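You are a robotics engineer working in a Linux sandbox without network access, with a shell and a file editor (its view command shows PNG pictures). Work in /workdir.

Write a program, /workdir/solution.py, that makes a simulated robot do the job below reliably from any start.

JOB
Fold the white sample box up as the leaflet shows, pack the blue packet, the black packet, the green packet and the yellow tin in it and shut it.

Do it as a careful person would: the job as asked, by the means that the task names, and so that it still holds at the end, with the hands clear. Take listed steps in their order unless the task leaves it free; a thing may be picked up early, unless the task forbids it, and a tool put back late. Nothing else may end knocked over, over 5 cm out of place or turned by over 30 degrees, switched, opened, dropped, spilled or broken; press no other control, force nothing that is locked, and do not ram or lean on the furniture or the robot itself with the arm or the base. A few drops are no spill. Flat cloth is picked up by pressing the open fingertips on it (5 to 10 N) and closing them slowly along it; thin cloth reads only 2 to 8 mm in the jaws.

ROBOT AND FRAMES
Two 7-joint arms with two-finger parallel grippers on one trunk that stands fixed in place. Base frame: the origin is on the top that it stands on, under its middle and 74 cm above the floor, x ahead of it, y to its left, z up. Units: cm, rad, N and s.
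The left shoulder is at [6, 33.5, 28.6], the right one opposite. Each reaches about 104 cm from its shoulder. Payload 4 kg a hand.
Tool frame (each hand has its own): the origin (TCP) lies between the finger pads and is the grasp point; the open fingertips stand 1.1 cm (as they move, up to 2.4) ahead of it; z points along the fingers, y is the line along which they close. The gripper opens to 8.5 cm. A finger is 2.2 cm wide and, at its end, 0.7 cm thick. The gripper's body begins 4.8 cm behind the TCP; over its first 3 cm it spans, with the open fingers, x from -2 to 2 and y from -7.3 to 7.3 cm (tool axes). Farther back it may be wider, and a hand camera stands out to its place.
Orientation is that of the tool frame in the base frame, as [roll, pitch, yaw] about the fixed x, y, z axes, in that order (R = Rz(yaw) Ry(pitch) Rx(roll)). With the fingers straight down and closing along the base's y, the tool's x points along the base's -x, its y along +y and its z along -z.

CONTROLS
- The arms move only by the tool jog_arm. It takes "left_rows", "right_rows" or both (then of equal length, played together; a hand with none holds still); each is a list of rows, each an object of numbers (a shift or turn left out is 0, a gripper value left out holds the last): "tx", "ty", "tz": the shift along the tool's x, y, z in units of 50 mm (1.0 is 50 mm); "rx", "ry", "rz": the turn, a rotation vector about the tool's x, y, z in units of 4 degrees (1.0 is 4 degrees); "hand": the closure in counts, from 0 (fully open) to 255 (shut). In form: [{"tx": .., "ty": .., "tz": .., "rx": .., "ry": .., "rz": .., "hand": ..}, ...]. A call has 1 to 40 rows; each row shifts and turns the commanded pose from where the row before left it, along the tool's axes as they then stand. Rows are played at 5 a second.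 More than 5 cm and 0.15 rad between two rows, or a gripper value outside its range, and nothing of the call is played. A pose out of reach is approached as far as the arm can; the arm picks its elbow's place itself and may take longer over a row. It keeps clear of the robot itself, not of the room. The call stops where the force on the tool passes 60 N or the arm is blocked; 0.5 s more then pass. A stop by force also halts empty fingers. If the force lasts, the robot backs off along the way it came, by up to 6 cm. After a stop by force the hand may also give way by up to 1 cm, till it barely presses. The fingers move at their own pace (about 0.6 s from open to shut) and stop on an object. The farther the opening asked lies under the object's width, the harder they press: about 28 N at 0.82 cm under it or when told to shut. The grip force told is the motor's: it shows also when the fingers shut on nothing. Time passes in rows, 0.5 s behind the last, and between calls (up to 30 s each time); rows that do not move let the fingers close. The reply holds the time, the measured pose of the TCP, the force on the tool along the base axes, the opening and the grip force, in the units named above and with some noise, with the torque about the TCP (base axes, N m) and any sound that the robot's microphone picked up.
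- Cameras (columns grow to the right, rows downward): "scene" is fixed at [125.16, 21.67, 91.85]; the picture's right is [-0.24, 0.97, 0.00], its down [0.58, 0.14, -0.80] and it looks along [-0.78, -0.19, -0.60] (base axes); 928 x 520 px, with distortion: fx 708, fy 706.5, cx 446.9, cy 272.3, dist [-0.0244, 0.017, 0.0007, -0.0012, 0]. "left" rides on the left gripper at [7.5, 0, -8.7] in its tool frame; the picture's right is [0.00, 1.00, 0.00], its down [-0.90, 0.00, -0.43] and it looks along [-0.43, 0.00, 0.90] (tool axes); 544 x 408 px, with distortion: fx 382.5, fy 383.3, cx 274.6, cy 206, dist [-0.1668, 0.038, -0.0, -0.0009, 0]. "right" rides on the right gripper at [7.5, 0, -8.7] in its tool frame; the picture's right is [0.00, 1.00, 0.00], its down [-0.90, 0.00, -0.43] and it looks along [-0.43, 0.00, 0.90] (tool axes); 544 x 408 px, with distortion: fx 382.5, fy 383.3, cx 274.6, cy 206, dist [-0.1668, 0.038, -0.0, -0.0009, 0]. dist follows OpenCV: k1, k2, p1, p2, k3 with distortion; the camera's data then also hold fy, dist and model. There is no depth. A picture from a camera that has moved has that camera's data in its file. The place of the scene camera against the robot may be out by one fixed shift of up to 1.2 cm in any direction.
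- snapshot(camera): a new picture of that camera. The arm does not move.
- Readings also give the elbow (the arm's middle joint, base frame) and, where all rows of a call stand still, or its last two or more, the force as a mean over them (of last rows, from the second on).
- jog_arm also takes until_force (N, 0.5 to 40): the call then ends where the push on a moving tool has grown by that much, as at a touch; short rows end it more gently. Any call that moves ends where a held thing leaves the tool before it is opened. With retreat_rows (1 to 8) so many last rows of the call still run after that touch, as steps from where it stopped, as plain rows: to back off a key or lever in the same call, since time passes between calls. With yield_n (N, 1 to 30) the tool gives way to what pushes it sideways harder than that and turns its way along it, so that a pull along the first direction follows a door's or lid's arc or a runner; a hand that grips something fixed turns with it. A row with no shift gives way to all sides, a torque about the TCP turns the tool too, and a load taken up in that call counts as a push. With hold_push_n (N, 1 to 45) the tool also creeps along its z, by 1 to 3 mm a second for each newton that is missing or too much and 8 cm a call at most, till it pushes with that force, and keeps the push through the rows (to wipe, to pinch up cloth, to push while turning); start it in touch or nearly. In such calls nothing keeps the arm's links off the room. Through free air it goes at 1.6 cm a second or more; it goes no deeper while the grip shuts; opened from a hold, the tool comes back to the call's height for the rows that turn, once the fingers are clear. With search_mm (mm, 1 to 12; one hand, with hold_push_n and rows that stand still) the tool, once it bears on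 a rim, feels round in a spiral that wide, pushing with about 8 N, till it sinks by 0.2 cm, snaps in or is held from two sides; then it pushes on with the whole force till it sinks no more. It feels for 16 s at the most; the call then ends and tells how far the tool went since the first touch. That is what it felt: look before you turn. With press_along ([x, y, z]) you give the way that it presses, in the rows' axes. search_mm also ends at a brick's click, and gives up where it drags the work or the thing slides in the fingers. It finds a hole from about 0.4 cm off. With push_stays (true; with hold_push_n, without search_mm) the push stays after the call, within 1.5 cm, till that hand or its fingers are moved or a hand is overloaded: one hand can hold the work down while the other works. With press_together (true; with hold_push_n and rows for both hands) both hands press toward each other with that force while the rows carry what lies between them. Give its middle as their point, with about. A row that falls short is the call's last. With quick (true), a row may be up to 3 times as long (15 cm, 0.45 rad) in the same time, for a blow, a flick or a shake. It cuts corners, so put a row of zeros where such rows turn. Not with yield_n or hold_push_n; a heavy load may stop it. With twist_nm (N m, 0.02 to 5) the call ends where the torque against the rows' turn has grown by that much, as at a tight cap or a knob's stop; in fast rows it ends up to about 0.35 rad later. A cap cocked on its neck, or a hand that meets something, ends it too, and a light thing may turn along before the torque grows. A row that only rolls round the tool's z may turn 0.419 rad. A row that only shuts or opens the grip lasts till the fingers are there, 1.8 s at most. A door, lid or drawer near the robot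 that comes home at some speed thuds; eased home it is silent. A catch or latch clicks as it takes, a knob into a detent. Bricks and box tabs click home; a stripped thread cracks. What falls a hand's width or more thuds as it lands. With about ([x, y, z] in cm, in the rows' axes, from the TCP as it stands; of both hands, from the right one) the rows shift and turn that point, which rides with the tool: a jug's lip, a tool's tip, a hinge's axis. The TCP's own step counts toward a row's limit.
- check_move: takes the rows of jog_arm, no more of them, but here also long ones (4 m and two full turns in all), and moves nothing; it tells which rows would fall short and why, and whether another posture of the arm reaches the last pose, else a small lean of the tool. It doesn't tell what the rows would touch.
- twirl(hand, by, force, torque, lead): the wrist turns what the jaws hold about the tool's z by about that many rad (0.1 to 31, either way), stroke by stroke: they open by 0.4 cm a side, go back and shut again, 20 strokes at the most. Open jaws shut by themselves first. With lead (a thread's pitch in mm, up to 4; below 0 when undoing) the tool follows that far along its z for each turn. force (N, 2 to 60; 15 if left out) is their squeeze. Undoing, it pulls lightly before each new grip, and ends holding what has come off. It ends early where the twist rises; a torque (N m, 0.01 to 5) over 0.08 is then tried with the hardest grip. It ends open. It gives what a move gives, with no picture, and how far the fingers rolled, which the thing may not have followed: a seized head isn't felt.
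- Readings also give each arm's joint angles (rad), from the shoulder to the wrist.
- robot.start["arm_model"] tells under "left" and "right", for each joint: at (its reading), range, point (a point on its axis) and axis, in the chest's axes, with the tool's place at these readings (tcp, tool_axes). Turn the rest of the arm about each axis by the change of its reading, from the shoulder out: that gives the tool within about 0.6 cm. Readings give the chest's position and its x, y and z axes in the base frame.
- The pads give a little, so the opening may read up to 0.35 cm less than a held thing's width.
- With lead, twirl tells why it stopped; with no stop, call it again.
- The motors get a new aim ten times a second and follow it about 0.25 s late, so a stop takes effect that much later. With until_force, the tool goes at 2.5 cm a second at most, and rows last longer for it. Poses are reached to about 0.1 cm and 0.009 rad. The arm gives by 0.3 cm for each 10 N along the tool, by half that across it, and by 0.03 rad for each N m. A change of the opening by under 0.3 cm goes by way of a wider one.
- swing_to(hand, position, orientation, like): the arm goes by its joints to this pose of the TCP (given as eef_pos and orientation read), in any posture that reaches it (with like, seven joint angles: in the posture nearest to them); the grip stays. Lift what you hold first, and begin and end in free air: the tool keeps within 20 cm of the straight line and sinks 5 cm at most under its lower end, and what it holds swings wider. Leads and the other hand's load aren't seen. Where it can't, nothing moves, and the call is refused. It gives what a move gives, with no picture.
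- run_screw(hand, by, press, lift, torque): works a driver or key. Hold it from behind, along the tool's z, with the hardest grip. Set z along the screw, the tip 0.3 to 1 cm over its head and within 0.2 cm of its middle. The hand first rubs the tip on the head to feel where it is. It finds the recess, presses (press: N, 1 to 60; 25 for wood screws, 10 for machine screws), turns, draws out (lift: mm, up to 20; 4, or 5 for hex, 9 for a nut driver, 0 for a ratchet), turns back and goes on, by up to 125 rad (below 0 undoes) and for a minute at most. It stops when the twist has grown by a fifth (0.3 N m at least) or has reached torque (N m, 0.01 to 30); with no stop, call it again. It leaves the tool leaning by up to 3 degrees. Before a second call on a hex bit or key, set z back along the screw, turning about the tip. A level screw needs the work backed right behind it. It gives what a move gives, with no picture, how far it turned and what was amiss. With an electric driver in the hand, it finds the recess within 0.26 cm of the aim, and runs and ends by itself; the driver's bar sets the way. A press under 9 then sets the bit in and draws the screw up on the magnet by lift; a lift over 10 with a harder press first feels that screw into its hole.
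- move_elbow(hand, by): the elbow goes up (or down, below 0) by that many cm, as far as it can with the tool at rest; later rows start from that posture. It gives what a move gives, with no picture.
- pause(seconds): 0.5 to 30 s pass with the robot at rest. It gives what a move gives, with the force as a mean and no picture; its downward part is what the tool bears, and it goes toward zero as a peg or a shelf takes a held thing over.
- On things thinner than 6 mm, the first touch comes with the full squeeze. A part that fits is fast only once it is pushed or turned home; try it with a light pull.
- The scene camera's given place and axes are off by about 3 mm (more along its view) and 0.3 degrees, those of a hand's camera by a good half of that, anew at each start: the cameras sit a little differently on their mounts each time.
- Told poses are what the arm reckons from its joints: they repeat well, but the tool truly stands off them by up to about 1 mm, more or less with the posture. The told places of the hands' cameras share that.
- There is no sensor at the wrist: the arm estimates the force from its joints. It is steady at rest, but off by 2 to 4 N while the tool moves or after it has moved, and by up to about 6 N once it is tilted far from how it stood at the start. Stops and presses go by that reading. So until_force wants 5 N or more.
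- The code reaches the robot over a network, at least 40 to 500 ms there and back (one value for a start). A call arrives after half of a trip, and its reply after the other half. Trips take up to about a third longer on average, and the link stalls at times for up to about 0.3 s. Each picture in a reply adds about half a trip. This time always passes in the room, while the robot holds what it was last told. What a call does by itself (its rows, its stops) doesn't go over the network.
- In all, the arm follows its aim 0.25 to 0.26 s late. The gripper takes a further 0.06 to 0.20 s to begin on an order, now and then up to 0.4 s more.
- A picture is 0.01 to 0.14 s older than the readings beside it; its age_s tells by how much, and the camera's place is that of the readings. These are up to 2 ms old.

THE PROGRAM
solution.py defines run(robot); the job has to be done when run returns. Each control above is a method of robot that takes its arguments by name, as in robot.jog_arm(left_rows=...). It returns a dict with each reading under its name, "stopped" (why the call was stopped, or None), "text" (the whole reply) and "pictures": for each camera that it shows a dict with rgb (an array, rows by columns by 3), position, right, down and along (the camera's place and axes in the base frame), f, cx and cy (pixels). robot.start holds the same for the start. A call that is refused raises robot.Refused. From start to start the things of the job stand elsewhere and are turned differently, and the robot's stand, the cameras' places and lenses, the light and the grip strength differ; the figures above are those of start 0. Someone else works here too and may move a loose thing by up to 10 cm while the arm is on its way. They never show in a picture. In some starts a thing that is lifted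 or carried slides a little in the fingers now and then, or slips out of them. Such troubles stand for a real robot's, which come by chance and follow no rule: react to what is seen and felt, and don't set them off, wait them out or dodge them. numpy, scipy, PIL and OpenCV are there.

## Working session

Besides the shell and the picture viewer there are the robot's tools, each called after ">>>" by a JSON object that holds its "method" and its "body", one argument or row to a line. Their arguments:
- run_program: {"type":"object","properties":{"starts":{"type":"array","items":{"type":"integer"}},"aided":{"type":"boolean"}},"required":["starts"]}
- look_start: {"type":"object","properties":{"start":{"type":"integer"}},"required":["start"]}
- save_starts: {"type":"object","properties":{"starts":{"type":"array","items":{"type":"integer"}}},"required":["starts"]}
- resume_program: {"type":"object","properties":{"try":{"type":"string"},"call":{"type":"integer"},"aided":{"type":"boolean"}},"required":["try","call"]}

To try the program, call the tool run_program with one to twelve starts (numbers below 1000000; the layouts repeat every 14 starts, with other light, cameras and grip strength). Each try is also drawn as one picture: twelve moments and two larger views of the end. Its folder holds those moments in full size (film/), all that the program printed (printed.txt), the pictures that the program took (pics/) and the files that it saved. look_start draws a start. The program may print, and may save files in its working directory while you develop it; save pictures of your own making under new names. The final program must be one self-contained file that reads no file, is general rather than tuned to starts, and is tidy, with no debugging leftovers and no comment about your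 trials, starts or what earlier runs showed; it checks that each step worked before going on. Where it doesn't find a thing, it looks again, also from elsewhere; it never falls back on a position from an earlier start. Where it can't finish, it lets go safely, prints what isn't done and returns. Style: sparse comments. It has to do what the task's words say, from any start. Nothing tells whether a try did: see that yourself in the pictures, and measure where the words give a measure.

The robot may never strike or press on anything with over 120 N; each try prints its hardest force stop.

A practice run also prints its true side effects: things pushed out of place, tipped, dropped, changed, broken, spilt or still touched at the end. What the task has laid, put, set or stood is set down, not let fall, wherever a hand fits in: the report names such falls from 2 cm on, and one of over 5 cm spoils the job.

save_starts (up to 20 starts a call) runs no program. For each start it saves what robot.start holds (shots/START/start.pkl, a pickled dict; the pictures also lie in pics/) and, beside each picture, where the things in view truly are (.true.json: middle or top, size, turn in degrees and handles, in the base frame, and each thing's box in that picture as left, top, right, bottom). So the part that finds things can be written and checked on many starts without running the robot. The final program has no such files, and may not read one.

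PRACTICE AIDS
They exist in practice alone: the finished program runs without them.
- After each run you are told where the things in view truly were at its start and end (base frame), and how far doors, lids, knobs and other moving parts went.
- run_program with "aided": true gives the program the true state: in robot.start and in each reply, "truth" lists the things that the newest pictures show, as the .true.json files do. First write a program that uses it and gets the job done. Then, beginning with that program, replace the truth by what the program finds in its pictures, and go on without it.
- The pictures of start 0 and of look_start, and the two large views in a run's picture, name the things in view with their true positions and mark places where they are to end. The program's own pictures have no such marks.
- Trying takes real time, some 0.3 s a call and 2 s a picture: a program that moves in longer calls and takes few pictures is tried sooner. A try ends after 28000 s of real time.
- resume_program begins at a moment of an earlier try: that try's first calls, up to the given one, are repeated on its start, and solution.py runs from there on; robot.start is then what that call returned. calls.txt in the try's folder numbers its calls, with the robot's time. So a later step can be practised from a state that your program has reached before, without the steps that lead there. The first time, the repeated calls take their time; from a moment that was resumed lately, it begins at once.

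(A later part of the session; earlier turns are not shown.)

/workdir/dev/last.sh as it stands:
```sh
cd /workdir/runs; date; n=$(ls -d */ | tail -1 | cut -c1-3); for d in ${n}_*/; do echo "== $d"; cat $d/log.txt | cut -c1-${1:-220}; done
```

```bash
cd /workdir; ls; ls dev; ls runs | tail -20; sh /workdir/dev/last.sh 170 | head -150
```

```text
dev
pics
runs
shots
solution.py
start0
e.py
e1.py
e2.py
e3.py
e4.py
e5.py
e6.py
e7.py
e8.py
last.sh
lib0.py
lib1.py
lib2.py
maps.py
mont.py
rect.py
steps.py
steps_v1.py
t.py
tmap.py
tmap2.py
util.py
v.png
w.png
022_start7
023_start7
024_start7
025_start7
026_start7
027_start7
028_start7
029_start7
030_start0
030_start1
030_start10
030_start11
030_start12
030_start13
030_start2
030_start3
030_start4
030_start5
030_start6
030_start8
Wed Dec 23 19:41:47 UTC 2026
== 030_start0/
   j7 3.0780065239842536
0 [-0.33 -0.07 -0.49  1.64  0.    1.36  2.99] [-0.75 -0.1  -0.84  1.64 -0.05  1.35  3.05]
   >> right hand out of reach, approached as far as the arm can: row 11 (row 11: joint 6, 7 at its end (1 is at the shoulder); short by 0.1 cm and 0.122 rad)
90 [-0.18  0.13 -0.62  1.47  0.27  1.62  1.26] [ 2.41 -1.05  0.73  1.59  0.87  2.05  3.06]
   >> right hand out of reach, approached as far as the arm can: row 1 (row 1: joint 6, 7 at its end (1 is at the shoulder); short by 0.1 cm and 0.122 rad)
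180 [-0.16  0.15 -0.61  1.45  0.27  1.66  1.14] [ 2.41 -1.06  0.73  1.6   0.87  2.05  3.06]
   >> right hand out of reach, approached as far as the arm can: row 1 (row 1: joint 6, 7 at its end (1 is at the shoulder); short by 0.1 cm and 0.122 rad)
270 [-0.14  0.17 -0.59  1.42  0.27  1.69  1.01] [ 2.42 -1.05  0.73  1.6   0.87  2.05  3.06]
   >> right hand out of reach, approached as far as the arm can: row 8 (row 8: joint 1 at its end (1 is at the shoulder); short by 3.1 cm and 0.07 rad)
   SHORT left [-11.52 -49.2    0.05]
   SHORT right [-31.97 -56.41  -0.01]
[ 0.61  0.47 -0.7   1.07  0.38  1.89  0.37] [ 3.06 -0.84  1.55  0.94  1.01  1.78  2.88]
== 030_start1/
   j7 3.3368412597782244
0 [-1.23 -0.2  -1.15  1.63 -0.19  1.38 -3.06] [ 0.42 -0.09  0.19  1.66  0.06  1.36  2.91]
   >> left hand out of reach, approached as far as the arm can: row 8 (row 8: joint 6, 7 at its end (1 is at the shoulder); short by 0.1 cm and 0.122 rad)
90 [-2.07 -1.01 -0.73  1.56 -0.85  2.05 -3.06] [ 2.2  -0.87  0.9   1.62  0.75  1.81  3.06]
   >> left hand out of reach, approached as far as the arm can: row 1 (row 1: joint 6, 7 at its end (1 is at the shoulder); short by 0.1 cm and 0.122 rad)
180 [-2.07 -1.01 -0.73  1.56 -0.85  2.05 -3.06] [ 2.33 -0.98  0.81  1.6   0.83  1.96  3.06]
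   >> left hand out of reach, approached as far as the arm can: row 1 (row 1: joint 6, 7 at its end (1 is at the shoulder); short by 0.1 cm and 0.122 rad)
270 [-2.08 -1.01 -0.73  1.56 -0.85  2.05 -3.06] [ 2.41 -1.05  0.73  1.58  0.87  2.05  3.06]
   >> left hand out of reach, approached as far as the arm can: row 5 (row 5: joint 6, 7 at its end (1 is at the shoulder); short by 1.0 cm and 0.0 rad)
   SHORT left [-18.18 -35.26   0.19]
   SHORT right [-27.36 -49.48  -0.02]
[-1.75 -0.47 -2.31  1.09 -0.17  1.84  0.94] [ 2.81 -0.91  1.22  1.21  1.06  1.86  2.88]
== 030_start10/
0 [-0.41 -0.08 -0.55  1.64 -0.01  1.35  2.99] [-1.13  0.46 -1.95  1.63  0.58  1.54  2.34]
   >> right hand out of reach, approached as far as the arm can: row 11 (row 11: joint 6, 7 at its end (1 is at the shoulder); short by 0.1 cm and 0.122 rad)
90 [-0.21  0.14 -0.67  1.47  0.29  1.63  1.25] [-0.67  1.06 -2.38  1.56  0.91  2.05  3.06]
   >> right hand out of reach, approached as far as the arm can: row 1 (row 1: joint 6, 7 at its end (1 is at the shoulder); short by 0.1 cm and 0.122 rad)
180 [-0.19  0.16 -0.65  1.44  0.29  1.66  1.12] [-0.66  1.06 -2.38  1.56  0.91  2.05  3.06]
   >> right hand out of reach, approached as far as the arm can: row 1 (row 1: joint 6, 7 at its end (1 is at the shoulder); short by 0.1 cm and 0.122 rad)
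270 [-0.17  0.18 -0.63  1.42  0.28  1.69  1.  ] [-0.66  1.06 -2.38  1.56  0.91  2.05  3.06]
   >> right hand out of reach, approached as far as the arm can: row 10 (row 10: joint 4, 7 at its end (1 is at the shoulder); short by 0.9 cm and 0.017 rad)
   SHORT left [-12.38 -54.86   0.06]
   SHORT right [-38.28 -64.05   0.09]
[ 0.67  0.45 -0.58  1.08  0.33  1.88  0.42] [ 0.53  0.98 -1.44  0.07  1.41  1.93  3.06]
== 030_start11/
   j7 3.402632877745532
0 [ 1.61  0.52  2.17  1.68 -0.54  1.57 -2.61] [ 0.39 -0.09  0.16  1.66  0.07  1.36  2.9 ]
   >> left hand out of reach, approached as far as the arm can: row 8 (row 8: joint 6, 7 at its end (1 is at the shoulder); short by 0.1 cm and 0.122 rad)
90 [ 1.13  1.01  2.44  1.59 -0.81  2.05 -3.06] [ 2.2  -0.87  0.9   1.62  0.76  1.81  3.06]
   >> left hand out of reach, approached as far as the arm can: row 1 (row 1: joint 6, 7 at its end (1 is at the shoulder); short by 0.1 cm and 0.122 rad)
180 [ 1.13  1.01  2.44  1.6  -0.81  2.05 -3.06] [ 2.32 -0.98  0.81  1.61  0.83  1.94  3.06]
   >> left hand out of reach, approached as far as the arm can: row 1 (row 1: joint 6, 7 at its end (1 is at the shoulder); short by 0.1 cm and 0.122 rad)
270 [ 1.13  1.01  2.44  1.6  -0.81  2.05 -3.06] [ 2.4  -1.05  0.73  1.59  0.87  2.04  3.07]
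   >> left hand out of reach, approached as far as the arm can: row 5 (row 5: joint 6, 7 at its end (1 is at the shoulder); short by 1.0 cm and 0.0 rad)
   SHORT left [-18.16 -35.42   0.24]
   SHORT right [-27.22 -49.62   0.01]
[ 1.44  0.45  0.81  1.11 -0.16  1.84  0.88] [ 2.81 -0.91  1.21  1.21  1.06  1.86  2.88]
== 030_start12/
0 [-0.36 -0.07 -0.52  1.64 -0.    1.36  2.98] [ 0.48 -0.09  0.24  1.67  0.07  1.35  2.9 ]
   >> right hand out of reach, approached as far as the arm can: row 11 (row 11: joint 6, 7 at its end (1 is at the shoulder); short by 0.1 cm and 0.122 rad)
90 [-0.19  0.13 -0.65  1.47  0.28  1.63  1.25] [ 2.41 -1.05  0.73  1.59  0.88  2.05  3.06]
   >> right hand out of reach, approached as far as the arm can: row 1 (row 1: joint 6, 7 at its end (1 is at the shoulder); short by 0.1 cm and 0.122 rad)
180 [-0.17  0.16 -0.63  1.44  0.28  1.66  1.13] [ 2.41 -1.05  0.73  1.6   0.87  2.05  3.06]
   >> right hand out of reach, approached as far as the arm can: row 1 (row 1: joint 6, 7 at its end (1 is at the shoulder); short by 0.1 cm and 0.122 rad)
270 [-0.15  0.18 -0.61  1.42  0.28  1.69  1.  ] [ 2.41 -1.06  0.73  1.6   0.87  2.05  3.06]
   >> right hand out of reach, approached as far as the arm can: row 8 (row 8: joint 1 at its end (1 is at the shoulder); short by 2.9 cm and 0.052 rad)
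   SHORT left [-11.45 -49.11   0.  ]
   SHORT right [-32.48 -56.21  -0.11]
[ 0.56  0.49 -0.79  1.08  0.41  1.9   0.34] [ 3.06 -0.8   1.67  0.93  0.92  1.73  2.92]
== 030_start13/
0 [ 0.13 -0.08 -0.07  1.66  0.04  1.35  2.93] [ 0.4  -0.08  0.16  1.66  0.06  1.36  2.9 ]
   >> right hand out of reach, approached as far as the arm can: row 11 (row 11: joint 6, 7 at its end (1 is at the shoulder); short by 0.1 cm and 0.122 rad)
90 [ 0.2   0.1  -0.18  1.48  0.22  1.61  1.33] [ 2.42 -1.06  0.73  1.59  0.88  2.05  3.06]
   >> right hand out of reach, approached as far as the arm can: row 1 (row 1: joint 6, 7 at its end (1 is at the shoulder); short by 0.1 cm and 0.122 rad)
180 [ 0.2   0.12 -0.17  1.46  0.21  1.64  1.21] [ 2.42 -1.05  0.73  1.59  0.87  2.05  3.06]
   >> right hand out of reach, approached as far as the arm can: row 1 (row 1: joint 6, 7 at its end (1 is at the shoulder); short by 0.1 cm and 0.122 rad)
270 [ 0.21  0.14 -0.15  1.44  0.21  1.67  1.09] [ 2.42 -1.06  0.72  1.6   0.88  2.05  3.06]
   >> right hand out of reach, approached as far as the arm can: row 8 (row 8: joint 1 at its end (1 is at the shoulder); short by 3.1 cm and 0.052 rad)
   SHORT left [-11.46 -49.28   0.01]
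   SHORT right [-32.12 -56.65   0.07]
[ 0.77  0.41 -0.38  1.09  0.25  1.85  0.5 ] [ 3.06 -0.82  1.6   0.94  0.98  1.75  2.9 ]
N 12
 l t 40.8 p [ 0.06 -0.04  1.36] err [ 0.18 -0.12 -0.34] F [-1.  2.  5.] gap 8.57
   ANG   | [47.9, 13.3, 0.2] -173.0 0
(0, 5, 0) l t 42.8 p [0.15 4.67 1.34] err [ 0.1   0.18 -0.31] F [ 0. -4.  9.] gap 8.57
   ANG   | [48.3, 10.0, 0.2] -173.0 0
[0.08 3.28 0.2 ]
(0, 10, 0) l t 44.9 p [0.19 9.72 1.31] err [ 0.06  0.09 -0.32] F [-0. -2. 10.] gap 8.6
   ANG   | [48.8, 6.3, 0.2] -173.0 0
[0.03 7.02 0.2 ]
(0, 10, -15) l t 47.0 p [ 0.2  10.02  1.31] err [ 0.05 -0.24 -0.37] F [2. 1. 9.] gap 8.6
   ANG   | [48.8, 6.3, 0.2] -173.0 0
[0.03 7.02 0.2 ]
(-3, 5, 0) l t 49.2 p [-2.67  5.25  1.36] err [-0.08 -0.48 -0.43] F [ 2.  3. 10.] gap 8.57
   ANG   | [50.1, 9.8, 0.2] -171.0 0
[-1.68  3.7   0.2 ]
== 030_start2/
0 [-0.3  -0.08 -0.45  1.65 -0.    1.35  2.99] [ 0.44 -0.09  0.21  1.67  0.07  1.35  2.91]
   >> right hand out of reach, approached as far as the arm can: row 11 (row 11: joint 6, 7 at its end (1 is at the shoulder); short by 0.1 cm and 0.122 rad)
90 [-0.15  0.13 -0.59  1.47  0.28  1.63  1.27] [ 2.41 -1.05  0.73  1.59  0.87  2.05  3.06]
   >> right hand out of reach, approached as far as the arm can: row 1 (row 1: joint 6, 7 at its end (1 is at the shoulder); short by 0.1 cm and 0.122 rad)
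180 [-0.13  0.15 -0.57  1.45  0.28  1.66  1.14] [ 2.41 -1.05  0.73  1.6   0.87  2.05  3.06]
   >> right hand out of reach, approached as far as the arm can: row 1 (row 1: joint 6, 7 at its end (1 is at the shoulder); short by 0.1 cm and 0.122 rad)
270 [-0.11  0.17 -0.56  1.43  0.27  1.68  1.02] [ 2.41 -1.05  0.73  1.6   0.87  2.05  3.07]
   >> right hand out of reach, approached as far as the arm can: row 8 (row 8: joint 1 at its end (1 is at the shoulder); short by 3.1 cm and 0.07 rad)
   SHORT left [-11.51 -49.31  -0.02]
   SHORT right [-32.26 -56.22   0.  ]
[ 0.59  0.48 -0.73  1.07  0.39  1.9   0.36] [ 3.06 -0.83  1.59  0.93  0.98  1.76  2.9 ]
N 22
 l t 45.8 p [-0.01 -0.02  1.34] err [ 0.54 -0.26 -0.73] F [-2.  2. 11.] gap 8.62
   ANG   | [53.2, 14.3, 0.2] -175.0 0
(0, 5, 0) l t 48.2 p [0.12 4.46 1.08] err [ 0.42  0.26 -0.46] F [-1. -5.  9.] gap 8.78
   ANG   | [53.4, 11.0, 0.2] -175.0 0
[0.07 3.28 0.2 ]
(0, 10, 0) l t 50.6 p [0.12 9.53 1.01] err [ 0.42  0.14 -0.45] F [ 0. -4.  8.] gap 8.81
   ANG   | [53.8, 7.0, 0.2] -176.0 0
[0.02 7.3  0.2 ]
(0, 10, -15) l t 53.1 p [0.18 9.77 0.95] err [ 0.36 -0.17 -0.48] F [-2.  1.  8.] gap 8.78
   ANG   | [53.8, 7.0, 0.2] -176.0 0
[0.02 7.3  0.2 ]
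(-3, 5, 0) l t 55.8 p [-2.73  4.9   0.98] err [ 0.26 -0.3  -0.52] F [1. 4. 9.] gap 8.81
   ANG   | [55.4, 10.6, 0.2] -173.0 0
[-1.89  3.85  0.2 ]
   >> stopped in row 3 (left hand): the held thing left the tool
== 030_start3/
0 [ 0.2  -0.07 -0.01  1.65  0.04  1.36  2.93] [ 0.52 -0.09  0.27  1.66  0.07  1.36  2.89]
   >> right hand out of reach, approached as far as the arm can: row 11 (row 11: joint 6, 7 at its end (1 is at the shoulder); short by 0.1 cm and 0.122 rad)
90 [ 0.27  0.1  -0.09  1.48  0.21  1.62  1.34] [ 2.42 -1.05  0.73  1.59  0.87  2.05  3.06]
   >> right hand out of reach, approached as far as the arm can: row 1 (row 1: joint 6, 7 at its end (1 is at the shoulder); short by 0.1 cm and 0.122 rad)
180 [ 0.27  0.12 -0.08  1.46  0.2   1.64  1.23] [ 2.42 -1.05  0.73  1.59  0.87  2.05  3.06]
   >> right hand out of reach, approached as far as the arm can: row 1 (row 1: joint 6, 7 at its end (1 is at the shoulder); short by 0.1 cm and 0.122 rad)
270 [ 0.28  0.13 -0.07  1.44  0.19  1.67  1.11] [ 2.42 -1.05  0.73  1.6   0.87  2.04  3.06]
   >> right hand out of reach, approached as far as the arm can: row 8 (row 8: joint 1 at its end (1 is at the shoulder); short by 3.1 cm and 0.052 rad)
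   SHORT left [-11.54 -49.3   -0.01]
   SHORT right [-32.11 -56.59   0.11]
[ 0.85  0.4  -0.23  1.09  0.2   1.84  0.54] [ 3.06 -0.8   1.65  0.95  0.93  1.72  2.91]
N 22
 l t 45.0 p [0.19 0.   1.33] err [ 0.35 -0.14 -0.64] F [-4.  1. 11.] gap 8.61
   ANG   | [52.5, 17.0, 0.2] 176.0 0
(0, 5, 0) l t 47.4 p [0.34 4.55 1.13] err [ 0.21  0.3  -0.44] F [ 0. -8. 11.] gap 8.8
   ANG   | [52.1, 13.4, 0.2] 176.0 0
[0.15 3.69 0.2 ]
(0, 10, 0) l t 49.8 p [0.4  9.61 1.09] err [ 0.15  0.19 -0.43] F [ 1. -7.  9.] gap 8.8
   ANG   | [51.9, 9.2, 0.2] 175.0 0
[0.06 7.89 0.2 ]
(0, 10, -15) l t 52.2 p [0.43 9.84 1.1 ] err [ 0.12 -0.09 -0.5 ] F [ 0. -1.  9.] gap 8.8
   ANG   | [51.9, 9.2, 0.2] 175.0 0
[0.06 7.89 0.2 ]
(-3, 5, 0) l t 54.7 p [-2.49  5.13  1.13] err [ 0.05 -0.39 -0.54] F [2. 4. 8.] gap 8.75
   ANG   | [53.9, 12.6, 0.2] 179.0 0
[-1.7   4.36  0.2 ]
   >> stopped in row 3 (left hand): the held thing left the tool
== 030_start4/
0 [ 0.27 -0.08  0.05  1.66  0.05  1.36  2.92] [-1.42  0.23 -1.9   1.63  0.32  1.4   2.65]
   >> right hand out of reach, approached as far as the arm can: row 11 (row 11: joint 6, 7 at its end (1 is at the shoulder); short by 0.1 cm and 0.122 rad)
```

```bash
cd /workdir/dev; cat lib2.py
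```

```text
import numpy as np, cv2, time, pickle, json, glob
from scipy.spatial.transform import Rotation as Rot
np.set_printoptions(precision=2,suppress=True,linewidth=160)
X,Y,Z=np.eye(3)
rad=np.radians
sin=lambda a:np.sin(rad(a)); cos=lambda a:np.cos(rad(a))
fl=lambda v:[float(x) for x in v]
def log(*a):
    with open('log.txt','a') as f: print(*a,file=f)
def unit(v):
    v=np.asarray(v,float); return v/np.linalg.norm(v)
def frame(z,y):
    z=unit(z); y=np.asarray(y,float); y=unit(y-z*(y@z)); return np.stack([np.cross(y,z),y,z],1)
def facing(z,x):
    return frame(z,np.cross(z,x))
def rv(v): return cv2.Rodrigues(np.asarray(v,float))[0]
def logm(R): return Rot.from_matrix(R).as_rotvec()
def tipz(gap): return np.sqrt(5.7**2-(gap/2-.55)**2)-3.29
def cnt(gap): return float(np.clip(255*(1-gap/8.5),0,255))
class Kin:
    def __init__(s,start,h):
        m=start['arm_model'][h]; C=np.array(start['chest axes']).T; o=np.array(start['chest position'])
        s.at=np.array(m['at']); s.lim=np.array(m['range']); s.pt=np.array(m['point'])@C.T+o
        s.ax=np.array([unit(a) for a in m['axis']])@C.T; s.tcp=C@m['tcp']+o
        s.R0=Rot.from_matrix(C@np.array(m['tool_axes']).T).as_matrix()
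    def fk(s,q):
        R=np.eye(3); t=np.zeros(3); P=[];A=[]
        for i in range(7):
            P.append(R@s.pt[i]+t); A.append(R@s.ax[i])
            Q=rv(s.ax[i]*(q[i]-s.at[i])); t=t+R@(s.pt[i]-Q@s.pt[i]); R=R@Q
        return R@s.tcp+t,R@s.R0,np.array(P),np.array(A)
    def ik(s,p,R,q,n=8):
        q=np.array(q,float)
        for k in range(n):
            a,Q,P,A=s.fk(q); e=np.r_[(p-a)/30,logm(R@Q.T)]
            J=np.vstack([np.cross(A,a-P).T/30,A.T]); d=J.T@np.linalg.solve(J@J.T+1e-3*np.eye(6),e)
            q=q+d*min(1,.5/(np.abs(d).max()+1e-9))
        return q
class Rig:
    def __init__(s,robot):
        s.mute=(); s.robot=robot; s.truth={}; s.r=None; s.calls=0; s.take(robot.start)
        if s.r is None: s.take(robot.pause(seconds=.5))
        if not s.truth: s.snap('scene')
        s.cmd={h:s.pose(h) for h in('left','right')}
        st=robot.start if 'arm_model' in robot.start else pickle.load(open('/workdir/shots/7/start.pkl','rb'))
        s.kin={h:Kin(st,h) for h in('left','right')}; s.box()
    def take(s,r):
        s.calls+=1
        s.r=r if 'left_eef_pos' in r else s.r
        if r.get('truth') and r.get('pictures'): s.fresh={t['name'].replace('white sample box ',''):t for t in r['truth']}; s.truth.update(s.fresh)
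        s.extra=[l for l in r['text'].split('\n') if not l.startswith(('left_','right_','clock','chest','left joints allow','right joints allow','taken'))]
        if s.extra and s.calls>1: log('   >>',' | '.join(s.extra).split('; the commanded')[0])
        return r
    def pose(s,h):
        return np.array(s.r[h+'_eef_pos'],float),Rot.from_euler('xyz',s.r[h+'_orientation']).as_matrix()
    def q(s,h): return np.array(s.r[h+'_joint angles'])
    def force(s,h): return np.array(s.r.get(h+'_mean force',s.r[h+'_force']))
    def sync(s,h): s.cmd[h]=s.pose(h)
    def play(s,ways,step=4,turn=.14,**kw):
        """ways: {hand:[(p,R,gap)]} in the base frame"""
        ways={h:[(w[0]+s.give(h)@w[3],*w[1:3]) if len(w)>3 else w for w in way] for h,way in ways.items()}
        rows={h:[] for h in ways}; cur={h:s.cmd[h] for h in ways}
        for k in range(max(map(len,ways.values()))):
            tg={h:w[min(k,len(w)-1)] for h,w in ways.items()}; n=1
            for h,w in tg.items():
                n=max(n,int(np.ceil(max(np.linalg.norm(w[0]-cur[h][0])/step,np.linalg.norm(logm(cur[h][1].T@w[1]))/turn))))
            for h,w in tg.items():
                p,R=cur[h]; v=logm(R.T@w[1])/n; d=(w[0]-p)/n
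                for i in range(n):
                    row=dict(zip(('tx','ty','tz','rx','ry','rz'),fl(R.T@d/5)+fl(v/rad(4))))
                    if len(w)>2 and w[2] is not None: row['hand']=cnt(w[2])
                    rows[h].append(row); R=R@rv(v)
                cur[h]=w[:2]
        for i in range(0,len(rows[h]),40):
            r=s.take(s.robot.jog_arm(**{h+'_rows':x[i:i+40] for h,x in rows.items()},**kw))
            if r['stopped']:
                for h in ways: s.sync(h)
                if 'left the tool' in r['stopped'] and all(len(w)<=2 for w in ways.values()): return s.play({h:w[-1:] for h,w in ways.items()},step,turn,**kw)
                return r
        for h in ways:
            s.cmd[h]=cur[h]
            if np.linalg.norm(cur[h][0]-s.pose(h)[0])>3: log('   SHORT',h,cur[h][0]-s.pose(h)[0]); s.sync(h)
        return r
    def go(s,h,way,step=4,turn=.14,**kw): return s.play({h:way},step,turn,**kw)
    def route(s,h,tg,high):
        p0,R0=s.cmd[h]; p1,R1=tg[:2]; best=None
        sw=np.cross(R0[:,2],R1[:,2]); sw=sw*np.arccos(np.clip(R0[:,2]@R1[:,2],-1,1))/(np.linalg.norm(sw)+1e-9)
        tw=logm((rv(sw)@R0).T@R1)[2]
        a=np.r_[p0[:2],max(p0[2],high)]; b=np.r_[p1[:2],max(p1[2],high)]
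        for t in(tw,tw-2*np.pi*np.sign(tw)):
            way=[(a+(b-a)*u,rv(sw*u)@R0@rv(Z*t*u)) for u in np.linspace(0,1,5)]; q=s.q(h)
            for w in way: q=s.kin[h].ik(*w,q)
            if best is None or abs(q[6])<best[0]: best=abs(q[6]),way
        if best[0]>3: log('   j7',best[0])
        g=tg[2] if len(tg)>2 else None
        return best[1][:1]+[(*w,g) for w in best[1][1:]]+[tg]
    def travel(s,tgs,high=12): return s.play({h:s.route(h,t,high) for h,t in tgs.items()})
    def wait(s,t): return s.take(s.robot.pause(seconds=t))
    def snap(s,c): return s.take(s.robot.snapshot(camera=c))
    def box(s):
        t=s.truth['inside']; s.B=rv([0,0,rad(t['yaw'])]); s.c=np.array(t['top'])*[1,1,0]-s.B@[0,.17,0]
    def W(s,*p): return s.c+s.B@np.array(p,float)
    def V(s,*p): return s.B@np.array(p,float)
    def give(s,h):
        a,Q,P,A=s.kin[h].fk(s.q(h)); J=np.cross(A,a-P).T
        return J/np.array([900]*4+[420]*3)@J.T/100
    def at(s,pt,R,gap=8.5,off=(0,0,0),cmd=None,F=(0,0,0)):
        """pose that puts the fingertip point (+off, box axes) at pt; R in box axes"""
        return s.W(*(np.array(pt,float)-off-R[:,2]*tipz(gap))),s.B@R,gap if cmd is None else cmd,s.V(*F)
    def angles(s,cam='scene',tag=''):
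        s.snap(cam); t=s.fresh.get('white sample box',{})
        log('   ANG',tag,' '.join('%s=%.0f'%(''.join(w[0] for w in k.split())+('ng' if 'wing' in k else ''),v['now']) for k,v in sorted(s.fresh.items()) if 'now' in v and abs(v['now'])>1 and not any(w in k for w in s.mute)),'|',t.get('centre'),t.get('yaw'),t.get('tilt'))
    def show(s,h,tag=''):
        p,R=s.pose(h); log(tag,h[0],'t',s.r['clock'],'p',s.B.T@(p-s.c),'err',s.B.T@(s.cmd[h][0]-p),'F',np.round(s.B.T@s.force(h)),'gap',s.r[h+'_finger_gap'])
    def hold(s,h,tg,F=30):
        s.go(h,[(tg[0]+.5*Z,*tg[1:3])]); s.go(h,[tg[:3],(*tg[:3],-F*Z)],.4)
    def lift(s,h,z=9):
        p,R=s.pose(h); s.go(h,[(p,R),(np.r_[p[:2],max(z,p[2])],R)],3)
```

```bash
cd /workdir/dev; cat steps.py; cat e.py
```

```text
def down(d,t):
    """fingers' direction when the tool leans back from push direction d by t degrees"""
    return np.array(d,float)*sin(t)-Z*cos(t)
def fold(g,h,o,out,L,end,dwell,N=11,xs=1,gap=8.5):
    o=np.array(o,float)
    def P(u,z,t=0,F=(0,0,0)):
        R=facing(down(-out,t),out*xs); return g.at(o+u*out+z*Z,R,gap,off=-1.1*xs*R[:,0],F=F)
    rad_=lambda a:out*cos(a)+Z*sin(a); tan_=lambda a:Z*cos(a)-out*sin(a)
    arc=lambda a,r:(r*cos(a)+.15*sin(a),.15+r*sin(a)-.15*cos(a))
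    def show(tag): g.show(h,tag); g.angles()
    yield P(L+.8,1)
    g.go(h,[P(L+.7,0,0,-2*Z),P(L,0,0,-2*Z),P(L,0,0,-N*out-2*Z)],.4); show('pre')
    g.go(h,[P(*arc(a,L),0,-N*rad_(a)+3*tan_(a)) for a in(4,15,30)],.35); show('up')
    g.go(h,[P(*arc(12,L)),P(L+.5,.6),P(L+.5,0)],.6); show('rest')
    c=lambda a:(L*cos(a),L*(sin(a)-sin(8)))
    g.go(h,[P(L,0,0,-8*out)]+[P(*c(a),0,-8*rad_(a)+3*tan_(a)) for a in(25,42)],.45); show('40')
    g.go(h,[P(L*cos(60),.6*L,8,-4*out),P(*arc(90,.7*L),12,-5*out)],.6); show('90')
    g.go(h,[P(*arc(a,.72*L),np.clip(165-a,0,12),7*tan_(a)) for a in np.linspace(105,end,5)],.6); g.wait(dwell); show('over')
    g.go(h,[P(*arc(a,.75*L),12) for a in(145,120) if a<end]+[P(*arc(90,.8*L),12),P(2,.9*L,12),P(2.5,8,12)],1.2); show('done')
    yield
def sides(g,hands):
    for sg in(-1,1):
        w,h=hands[sg],hands[-sg]
        f=fold(g,w,(sg*8.65,0,0),sg*X,5.1,138,6); H=g.at((-sg*5,0,.3),facing(-Z,-sg*X))
        g.travel({w:next(f),h:(H[0]+Z,*H[1:])},8); g.hold(h,H,32); g.show(h,'hold'); next(f); g.lift(h); g.box()
def ear(g,h,sx,sy,gap=2.6,v1=-3.3):
    def P(a,xs,z=1.3,u=.55,v=-.6):
        e=sy*Y*cos(a)-sx*X*sin(a); d=-sy*Y*sin(a)-sx*X*cos(a); R=facing(-Z,-d*xs)
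        return g.at(np.array([sx*(8.65+u+1.1*cos(a)+.35*sin(a)),sy*(7.33+v),z])+e*(gap+.7)/2,R,gap)
    def j7(xs):
        q=g.kin[h].ik(*P(45,xs)[:2],g.q(h),15); return abs((q[6]+np.pi)%(2*np.pi)-np.pi)
    xs=min((1,-1),key=j7)
    g.travel({h:P(0,xs,7,3)},7)
    g.go(h,[P(0,xs,u=3),P(0,xs,u=1.5)],2)
    g.go(h,[P(a,xs) for a in np.linspace(0,45,4)],.6,.1); g.angles(tag='45')
    g.go(h,[P(a,xs) for a in np.linspace(60,90,3)],.6,.1); g.angles(tag='90')
    g.go(h,[P(90,xs,v=v1)],.6); g.wait(1.5); g.show(h); g.angles(tag='over')
    g.go(h,[P(90,xs,v=0),P(90,xs,v=2.5),P(90,xs,7,v=2.8)],1.2); g.angles(tag='rest')
def front_up(g,h):
    out=-Y; o=np.array([0,-7.66,0]); L=5.53; N=11; m=5.44
    def P(u,z,t=0,F=(0,0,0)):
        R=facing(down(-out,t),out); return g.at(o+u*out+z*Z,R,off=-1.1*R[:,0],F=F)
    rad_=lambda a:out*cos(a)+Z*sin(a); tan_=lambda a:Z*cos(a)-out*sin(a)
    arc=lambda a,r:(m+r*cos(a)+.15*sin(a),.15+r*sin(a)-.15*cos(a))
    def show(tag): g.show(h,tag); g.angles()
    yield P(m+L+.8,1)
    g.go(h,[P(m+L+.7,0,0,-2*Z),P(m+L,0,0,-2*Z),P(m+L,0,0,-N*out-2*Z)],.4); show('pre')
    g.go(h,[P(*arc(a,L),0,-N*rad_(a)+2*tan_(a)) for a in(4,15,28,42,52)],.35); show('52')
    g.go(h,[P(*arc(25,L)),P(m+L+.5,1.5),P(m+L+1,5)],1); show('rest')
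    yield
def pull_up(g,h,ys=1):
    out=-Y; o=np.array([0,-7.66,0])
    def P(u,z,t,gap,k=1,cmd=None):
        R=frame(down(-out,t),out*ys)
        return g.at(o+u*out+z*Z,R,gap,off=k*R[:,1]*ys*gap/2,cmd=cmd)
    def show(tag): g.show(h,tag); g.angles()
    g.travel({h:P(11.8,4,25,4.5)},8)
    g.go(h,[P(11.6,.45,25,4.5)],1.5)
    g.go(h,[P(10.3,.5,25,4.5),P(8.6,1.7,25,4.5)],.5); show('ramp')
    def Q(a,t,gap=0,cmd=None): return P(5.12*cos(a)+.25+2.45*sin(t),.15+5.12*sin(a)+2.45*cos(t),t,gap,0,cmd)
    g.go(h,[Q(0,25)]*4,.5); show('pinch')
    g.go(h,[Q(a,25-a*.33) for a in(15,30,45)],.6); show('45')
    g.go(h,[Q(a,25-a*.33) for a in(60,75,92)],.6); g.wait(2); show('90')
    g.go(h,[Q(75,10),Q(55,25)],.8); g.go(h,[Q(55,25,0,4.3)]*3); g.go(h,[P(9,13,22,4.3,0)],2); show('free')
def roll(g,h,ys=1):
    out=-Y; o=np.array([0,-7.66,0])
    def P(u,z,t,gap=None,cmd=None,F=(0,0,0)):
        gap=gap or (.15-u)/cos(t); R=frame(down(-out,t),out*ys)
        return g.at(o+u*out+z*Z,R,gap,off=-R[:,1]*ys*gap/2,cmd=cmd,F=F)
    def show(tag): g.show(h,tag); g.angles()
    g.travel({h:P(8.5,7.3,22,4.3)},12)
    g.go(h,[P(5,8,22,4.3),P(2.5,8.7,22,4.3),P(0,8.8,22,4.3),P(-2,8.1,22,4.3),P(-3.2,6.7,22,4.3),P(-3.6,5.7,22)],.6)
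    for w in(P(-3.4,4.6,22),P(-2.6,3.6,12),P(-1.6,3.2,3)):
        g.go(h,[w],.4); show('roll')
    g.go(h,[P(-1.6,3.2,3,cmd=0)]*3,.6); show('pinch')
    def S(t,z,gap,x=0):
        R=frame(-Z,out*ys); R=frame(-Z*cos(t)+R[:,0]*sin(t),out*ys)
        return g.W(x,-7.66+max(gap,.95)/2-.15,z),g.B@R,gap
    g.go(h,[S(0,5.6,0),S(0,5.6,1.3),S(0,5.6,1.3),S(45,4.5,1.3)],.6); show('lean')
    for z in (3.4,2.9,2.4,2):
        g.go(h,[S(45,z,1.3)],.2); show('press')
    for gap in (1,1.3,.9,1.3):
        g.go(h,[S(45,z,gap)]*3,.2); show('gap')
    g.go(h,[S(45,z,3)]*3,.2); show('open')
    g.go(h,[S(45,5,4)],.6); g.lift(h,12); show('end'); g.snap(h)

def lidflaps(g,w,h):
    for sg in(-1,1):
        f=fold(g,w,(sg*8.19,21.3,0),sg*X,4.22,166,2,9,gap=4.5); H=g.at((-sg*4.5,20,.3),facing(down(sg*X,10),-sg*X),4.5)
        g.travel({h:(H[0]+Z,*H[1:]),w:next(f)},9); g.hold(h,H,30); g.show(h,'hold'); next(f); g.lift(h); g.box(); log('call',g.calls-1)
        if sg<0: g.travel({h:g.at((0,-5,12),facing(-Z,-Y),4.5),w:g.at((5,28,12),facing(-Z,Y),4.5)})
    f=fold(g,w,(0,27.04,0),Y,4.2,112,2,9); H=g.at((0,18,.3),facing(down(Y,20),-Y),0)
    g.travel({h:(H[0]+Z,*H[1:]),w:next(f)},9); g.hold(h,H,30); g.show(h,'hold'); next(f); g.lift(h); g.box(); log('call',g.calls-1)
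def pack(g,h):
    spots={'blue packet':(-3.2,-2.4,3.6),'yellow tin':(-2.7,4.3,4.8),'green packet':(3.1,-3.3,4),'black packet':(3.4,3.4,3)}
    for k,(x,y,w) in spots.items():
        t=g.truth[k]; a=t['yaw'] if 'packet' in k else 90; d=np.array([cos(a),sin(a),0]); pass
        R0=g.B@facing(-Z,-Y); d*=np.sign(d@R0[:,0]); R=facing(-Z,d); p=np.array(t['centre'])*[1,1,0]+(.5+tipz(w))*Z
        g.travel({h:(p+3*Z,R,w+2.5)},13); g.go(h,[(p,R)],1.5); g.go(h,[(p,R,w-1)]*4)
        T=g.at((x,y,.82),facing(-Z,-Y),w)
        g.travel({h:(T[0]+6*Z,T[1])},9.6); g.go(h,[(T[0]+Z,T[1])],1.5); g.go(h,[T[:2]],.4)
        g.go(h,[(*T[:2],w+.7)]*3); g.lift(h,12); g.snap(h)
    g.box(); log('call',g.calls-1)
    for k in spots: log(k,g.B.T@(g.truth[k]['centre']-g.c))

e2=lambda a:np.array([cos(a),sin(a)])
def lid_up(g,w,h):
    def P(y,z,t=0):
        R=facing(down(-Y,t),Y); return g.at((0,y,z),R,off=-1.1*R[:,0])
    def show(tag): g.show(w,tag); g.angles()
    H=g.at((0,-7.33,2.6),facing(-Z,-X),1,cmd=4)
    g.travel({h:(H[0]+4*Z,*H[1:]),w:P(30.5,1.2,10)},10); g.go(h,[H],1.5); g.go(h,[(*H[:2],0)]*4); g.show(h,'pinch')
    A=lambda a:P(*([7.66,.15]+5.11*e2(.7*a)+14.27*e2(a)+(1.3+a/80)*e2(a+68)+.15*e2(a-22)),10)
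    g.go(w,[P(28.6,1.2,10)],.7)
    g.go(w,[A(a) for a in(0,5,12,22,35,50,65,80)],1.2); g.wait(2); show(80)
    g.go(w,[A(a) for a in(65,50,35,25,15)],1.2); g.go(w,[P(31,7,20)],1.2); show('rest')
    for way in([P(29,4.5,30),P(23.5,4.5,30)],[P(20.5,10.3,30)],[P(16,14,30),P(12.8,14.3,30)],[P(10,11.5,30)],[P(7.9,8.6,30)]):
        g.go(w,way,1.2); show('up')
    g.wait(2); g.go(w,[P(9.5,8.4,30)],1); g.go(h,[(*H[:2],3)]*3); show('let go'); g.lift(h,10); log('call',g.calls-1)
def shut(g,w,h):
    def P(y,z,t=30,F=(0,0,0)):
        R=facing(down(-Y,t),Y); return g.at((0,y,z),R,off=-1.1*R[:,0],F=F)
    def Q(y,z,t=0,F=(0,0,0)):
        R=facing(down(Y,t),-Y); return g.at((0,y,z),R,off=-1.1*R[:,0],F=F)
    def show(tag,k=w): g.show(k,tag); g.angles()
    L=lambda th,s:[7.66,5.26]+s*e2(90+th)+.15*e2(th)
    g.travel({h:Q(-12,7)},9); g.go(h,[Q(-12,2),Q(-7.85,2)],1); show('stop',h)
    g.go(w,[P(*L(a,3.5),F=-3*Y) for a in(5,20)],.6); show(20)
    g.go(h,[Q(-7.85,2.5,30)],.6)
    g.go(w,[P(*L(a,3.5),F=-3*Y) for a in(35,45)],.6); show(45)
    g.go(w,[P(*L(60,3.2),F=-3*Y-3*Z)],.6); show(60)
    g.go(w,[P(*L(60,1),F=-3*Y-10*Z),P(*L(60,1),F=-3*Y-22*Z)],.4); show('hold'); log('call',g.calls-1)
    C=lambda f,p,d=2.2:[7.66,5.26]+14.27*e2(180-f)+d*e2(180-f+p)+.15*e2(90-f+p)
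    g.go(h,[Q(-12,4,30),Q(-12,14,15),Q(*C(30,59)+[-.7,1.3],15)],2)
    for f,p in((30,59),(26,80),(22,100),(17,105),(12,102)):
        g.go(h,[Q(*C(f,p),15)],.4); show('tuck',h)
    g.go(h,[Q(-8,7,15),Q(-8,11,10),Q(-3,11,10)],1.2); show('free',h)
    g.go(w,[P(*L(60,1)),P(9,9)],1); show('off'); log('call',g.calls-1)
    g.go(h,[Q(-3,5.8,0),Q(-3,5.4,0,-8*Z)],.5); show('down',h); g.lift(h,12); g.lift(w,14); g.wait(3); show('end')
def run(robot):
    g=Rig(robot); g.mute=('box',)
    def V(x,y,a,z=40,t=12):
        d=np.array([cos(a),sin(a),0]); return np.array([x,y,z],float),facing(down(d,t),-d),8.5
    g.travel({'left':V(40,27,0),'right':V(40,-27,0)},38)
    for a in(0,90,180,270):
        if a: g.play({'left':[V(40,27,a-45),V(40,27,a)],'right':[V(40,-27,a-45),V(40,-27,a)]})
        g.snap('left'); g.snap('right'); log(a,g.q('left'),g.q('right'))
    g.snap('scene')
    g.play({'left':[V(32,0,270)],'right':[V(25,-62,225),V(25,-62,180)]})
    for a in(270,180,90):
        g.play({'left':[V(32,0,a)]}); g.snap('left')
    g.snap('scene'); log(g.q('left'),g.q('right'))
    t=g.truth['white sample box']
    if t['centre'][0]>45:
        k=int(t['centre'][1]*10)%3; N=(6,12,22)[k]; log('N',N); h='left'
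        T=lambda x,y,a,F=0:g.at((x,y,.3),rv(Z*rad(a))@facing(-Z,-Y),F=(0,0,-F))
        g.travel({h:(T(0,0,0)[0]+Z,*T(0,0,0)[1:3])},36); g.go(h,[T(0,0,0),T(0,0,0,N)],.4); g.show(h); g.angles()
        for w in((0,5,0),(0,10,0),(0,10,-15),(-3,5,0)):
            g.go(h,[T(*w,N)],.8,.04); g.show(h,w); g.angles(); t=g.truth['white sample box']; log(g.B.T@(t['centre']-g.c))
        g.go(h,[T(*w)],.4); g.lift(h,12)
```

```bash
cd /workdir; cat runs/030_start6/log.txt | tail -18; cat dev/util.py; cat dev/tmap2.py; ls runs/030_start6 runs/030_start6/pics; ls shots; ls shots/7
```

```text
   ANG   | [52.6, -0.6, 0.2] -157.0 0
[0.16 3.36 0.2 ]
   >> stops so far: 1
(0, 10, 0) l t 65.1 p [0.52 9.52 1.16] err [-0.18 -0.1  -0.76] F [-0. -4.  8.] gap 8.76
   ANG   | [54.0, -4.0, 0.2] -157.0 0
[0.2  7.04 0.2 ]
   >> stops so far: 1
(0, 10, -15) l t 67.3 p [0.58 9.75 1.18] err [-0.26 -0.37 -0.93] F [0. 1. 8.] gap 8.76
   ANG   | [54.0, -4.0, 0.2] -157.0 0
[0.2  7.04 0.2 ]
   >> stops so far: 1
(-3, 5, 0) l t 69.6 p [-2.28  4.99  1.22] err [-0.4  -0.63 -0.99] F [ 1.  4. 10.] gap 8.76
   ANG   | [54.1, -0.3, 0.2] -154.0 0
[-1.34  3.67  0.2 ]
   >> stops so far: 1 | stopped in row 4 (left hand): the held thing left the tool
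   >> stops so far: 1
   >> left hand out of reach, approached as far as the arm can: row 2 (row 2: the arm would meet the other arm; short by 0.9 cm and 0.0 rad) | stops so far: 1
   SHORT left [ 0.03 -0.02  8.9 ]
import pickle, json, numpy as np, cv2
from PIL import Image
def load(s): return pickle.load(open(f'/workdir/shots/{s}/start.pkl','rb'))
def truth(s,cam='scene'):
    return {t['name']:t for t in json.load(open(f'/workdir/shots/{s}/pics/000_{cam}.true.json'))['things']}
def project(p,P):
    d=np.asarray(P,float)-np.asarray(p['position'])
    z=d@np.asarray(p['along']); x=d@np.asarray(p['right'])/z; y=d@np.asarray(p['down'])/z
    k1,k2,p1,p2,k3=p.get('dist',[0]*5)
    r2=x*x+y*y; g=1+r2*(k1+r2*(k2+r2*k3))
    xd=x*g+2*p1*x*y+p2*(r2+2*x*x); yd=y*g+p1*(r2+2*y*y)+2*p2*x*y
    bad=(z<=0)|(r2>1.6)
    return np.where(bad[...,None],-1e4,np.stack([p['cx']+p['f']*xd,p['cy']+p.get('fy',p['f'])*yd],-1))
def loadpic(path):
    p=json.load(open(path.replace('.png','.json'))); p['rgb']=np.array(Image.open(path).convert('RGB')); return p
def warp(p,P):
    uv=project(p,P).astype(np.float32)
    return cv2.remap(p['rgb'],uv[...,0],uv[...,1],cv2.INTER_CUBIC)
from util import *
from PIL import ImageDraw
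import sys
tiles=[]
for s in (0,8,10,12,1,11,4,5):
    st=load(s); T=truth(s); p=st['pictures']['scene']
    k=3.0
    Yg,Xg=np.meshgrid(np.arange(-70,65,1/k)[::-1],np.arange(-25,85,1/k)[::-1])
    im=Image.fromarray(warp(p,np.stack([Xg,Yg,0*Xg],-1))); d=ImageDraw.Draw(im)
    px=lambda P:((65-P[1])*k,(85-P[0])*k)
    for P,r,col in(((0,0),4.5,'blue'),((6,33.5),4.6,'red'),((6,-33.5),4.6,'magenta'),((6,33.5),24.4,'red'),((6,-33.5),24.4,'magenta'),((6,33.5),72,'red'),((6,-33.5),72,'magenta')):
        u,v=px(P); d.ellipse([u-r*k,v-r*k,u+r*k,v+r*k],outline=col,width=1)
    t=T['white sample box inside']; a=np.radians(t['yaw']); B=np.array([[np.cos(a),-np.sin(a)],[np.sin(a),np.cos(a)]]); c=np.array(t['top'][:2])
    o=[(8.3,-18.5),(8.8,-13),(13.7,-13),(13.7,13),(8.5,13),(12.4,18),(12.4,24.6),(8,26.5),(6.5,31.2)]; o=o+[(-x,y) for x,y in o[::-1]]
    d.polygon([px(c+B@q) for q in o],outline='blue')
    if 'leaflet' in T:
        L=T['leaflet']; b=np.radians(L['yaw']); e=np.array([[np.cos(b),np.sin(b)],[-np.sin(b),np.cos(b)]])
        d.polygon([px(np.array(L['centre'][:2])+np.array([i*L['size'][0]/2,j*L['size'][1]/2])@e) for i,j in((1,1),(1,-1),(-1,-1),(-1,1))],outline='cyan')
    d.text((5,5),str(s),fill='yellow',font_size=24)
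    tiles.append(im)
w,h=tiles[0].size
M=Image.new('RGB',(w*4,h*2))
for i,t in enumerate(tiles): M.paste(t,((i%4)*w,(i//4)*h))
M.save('v.png')
M=Image.new('RGB',(464*3,260*3))
for i,s in enumerate((0,8,10,12,1,11,4,5,6)): M.paste(Image.fromarray(load(s)['pictures']['scene']['rgb']).resize((464,260),Image.LANCZOS),((i%3)*464,(i//3)*260))
M.save('w.png')
runs/030_start6:
calls.txt
film
film.png
log.txt
pics
printed.txt
solution.py

runs/030_start6/pics:
000_left.json
000_left.png
000_right.json
000_right.png
000_scene.json
000_scene.png
004_left.json
004_left.png
005_right.json
005_right.png
008_left.json
008_left.png
009_right.json
009_right.png
011_left.json
011_left.png
012_right.json
012_right.png
014_left.json
014_left.png
015_right.json
015_right.png
016_scene.json
016_scene.png
020_left.json
020_left.png
022_left.json
022_left.png
025_left.json
025_left.png
026_scene.json
026_scene.png
034_scene.json
034_scene.png
036_scene.json
036_scene.png
038_scene.json
038_scene.png
040_scene.json
040_scene.png
042_scene.json
042_scene.png
0
1
10
11
12
13
2
21
3
35
4
49
5
6
63
7
8
9
pics
start.pkl
```

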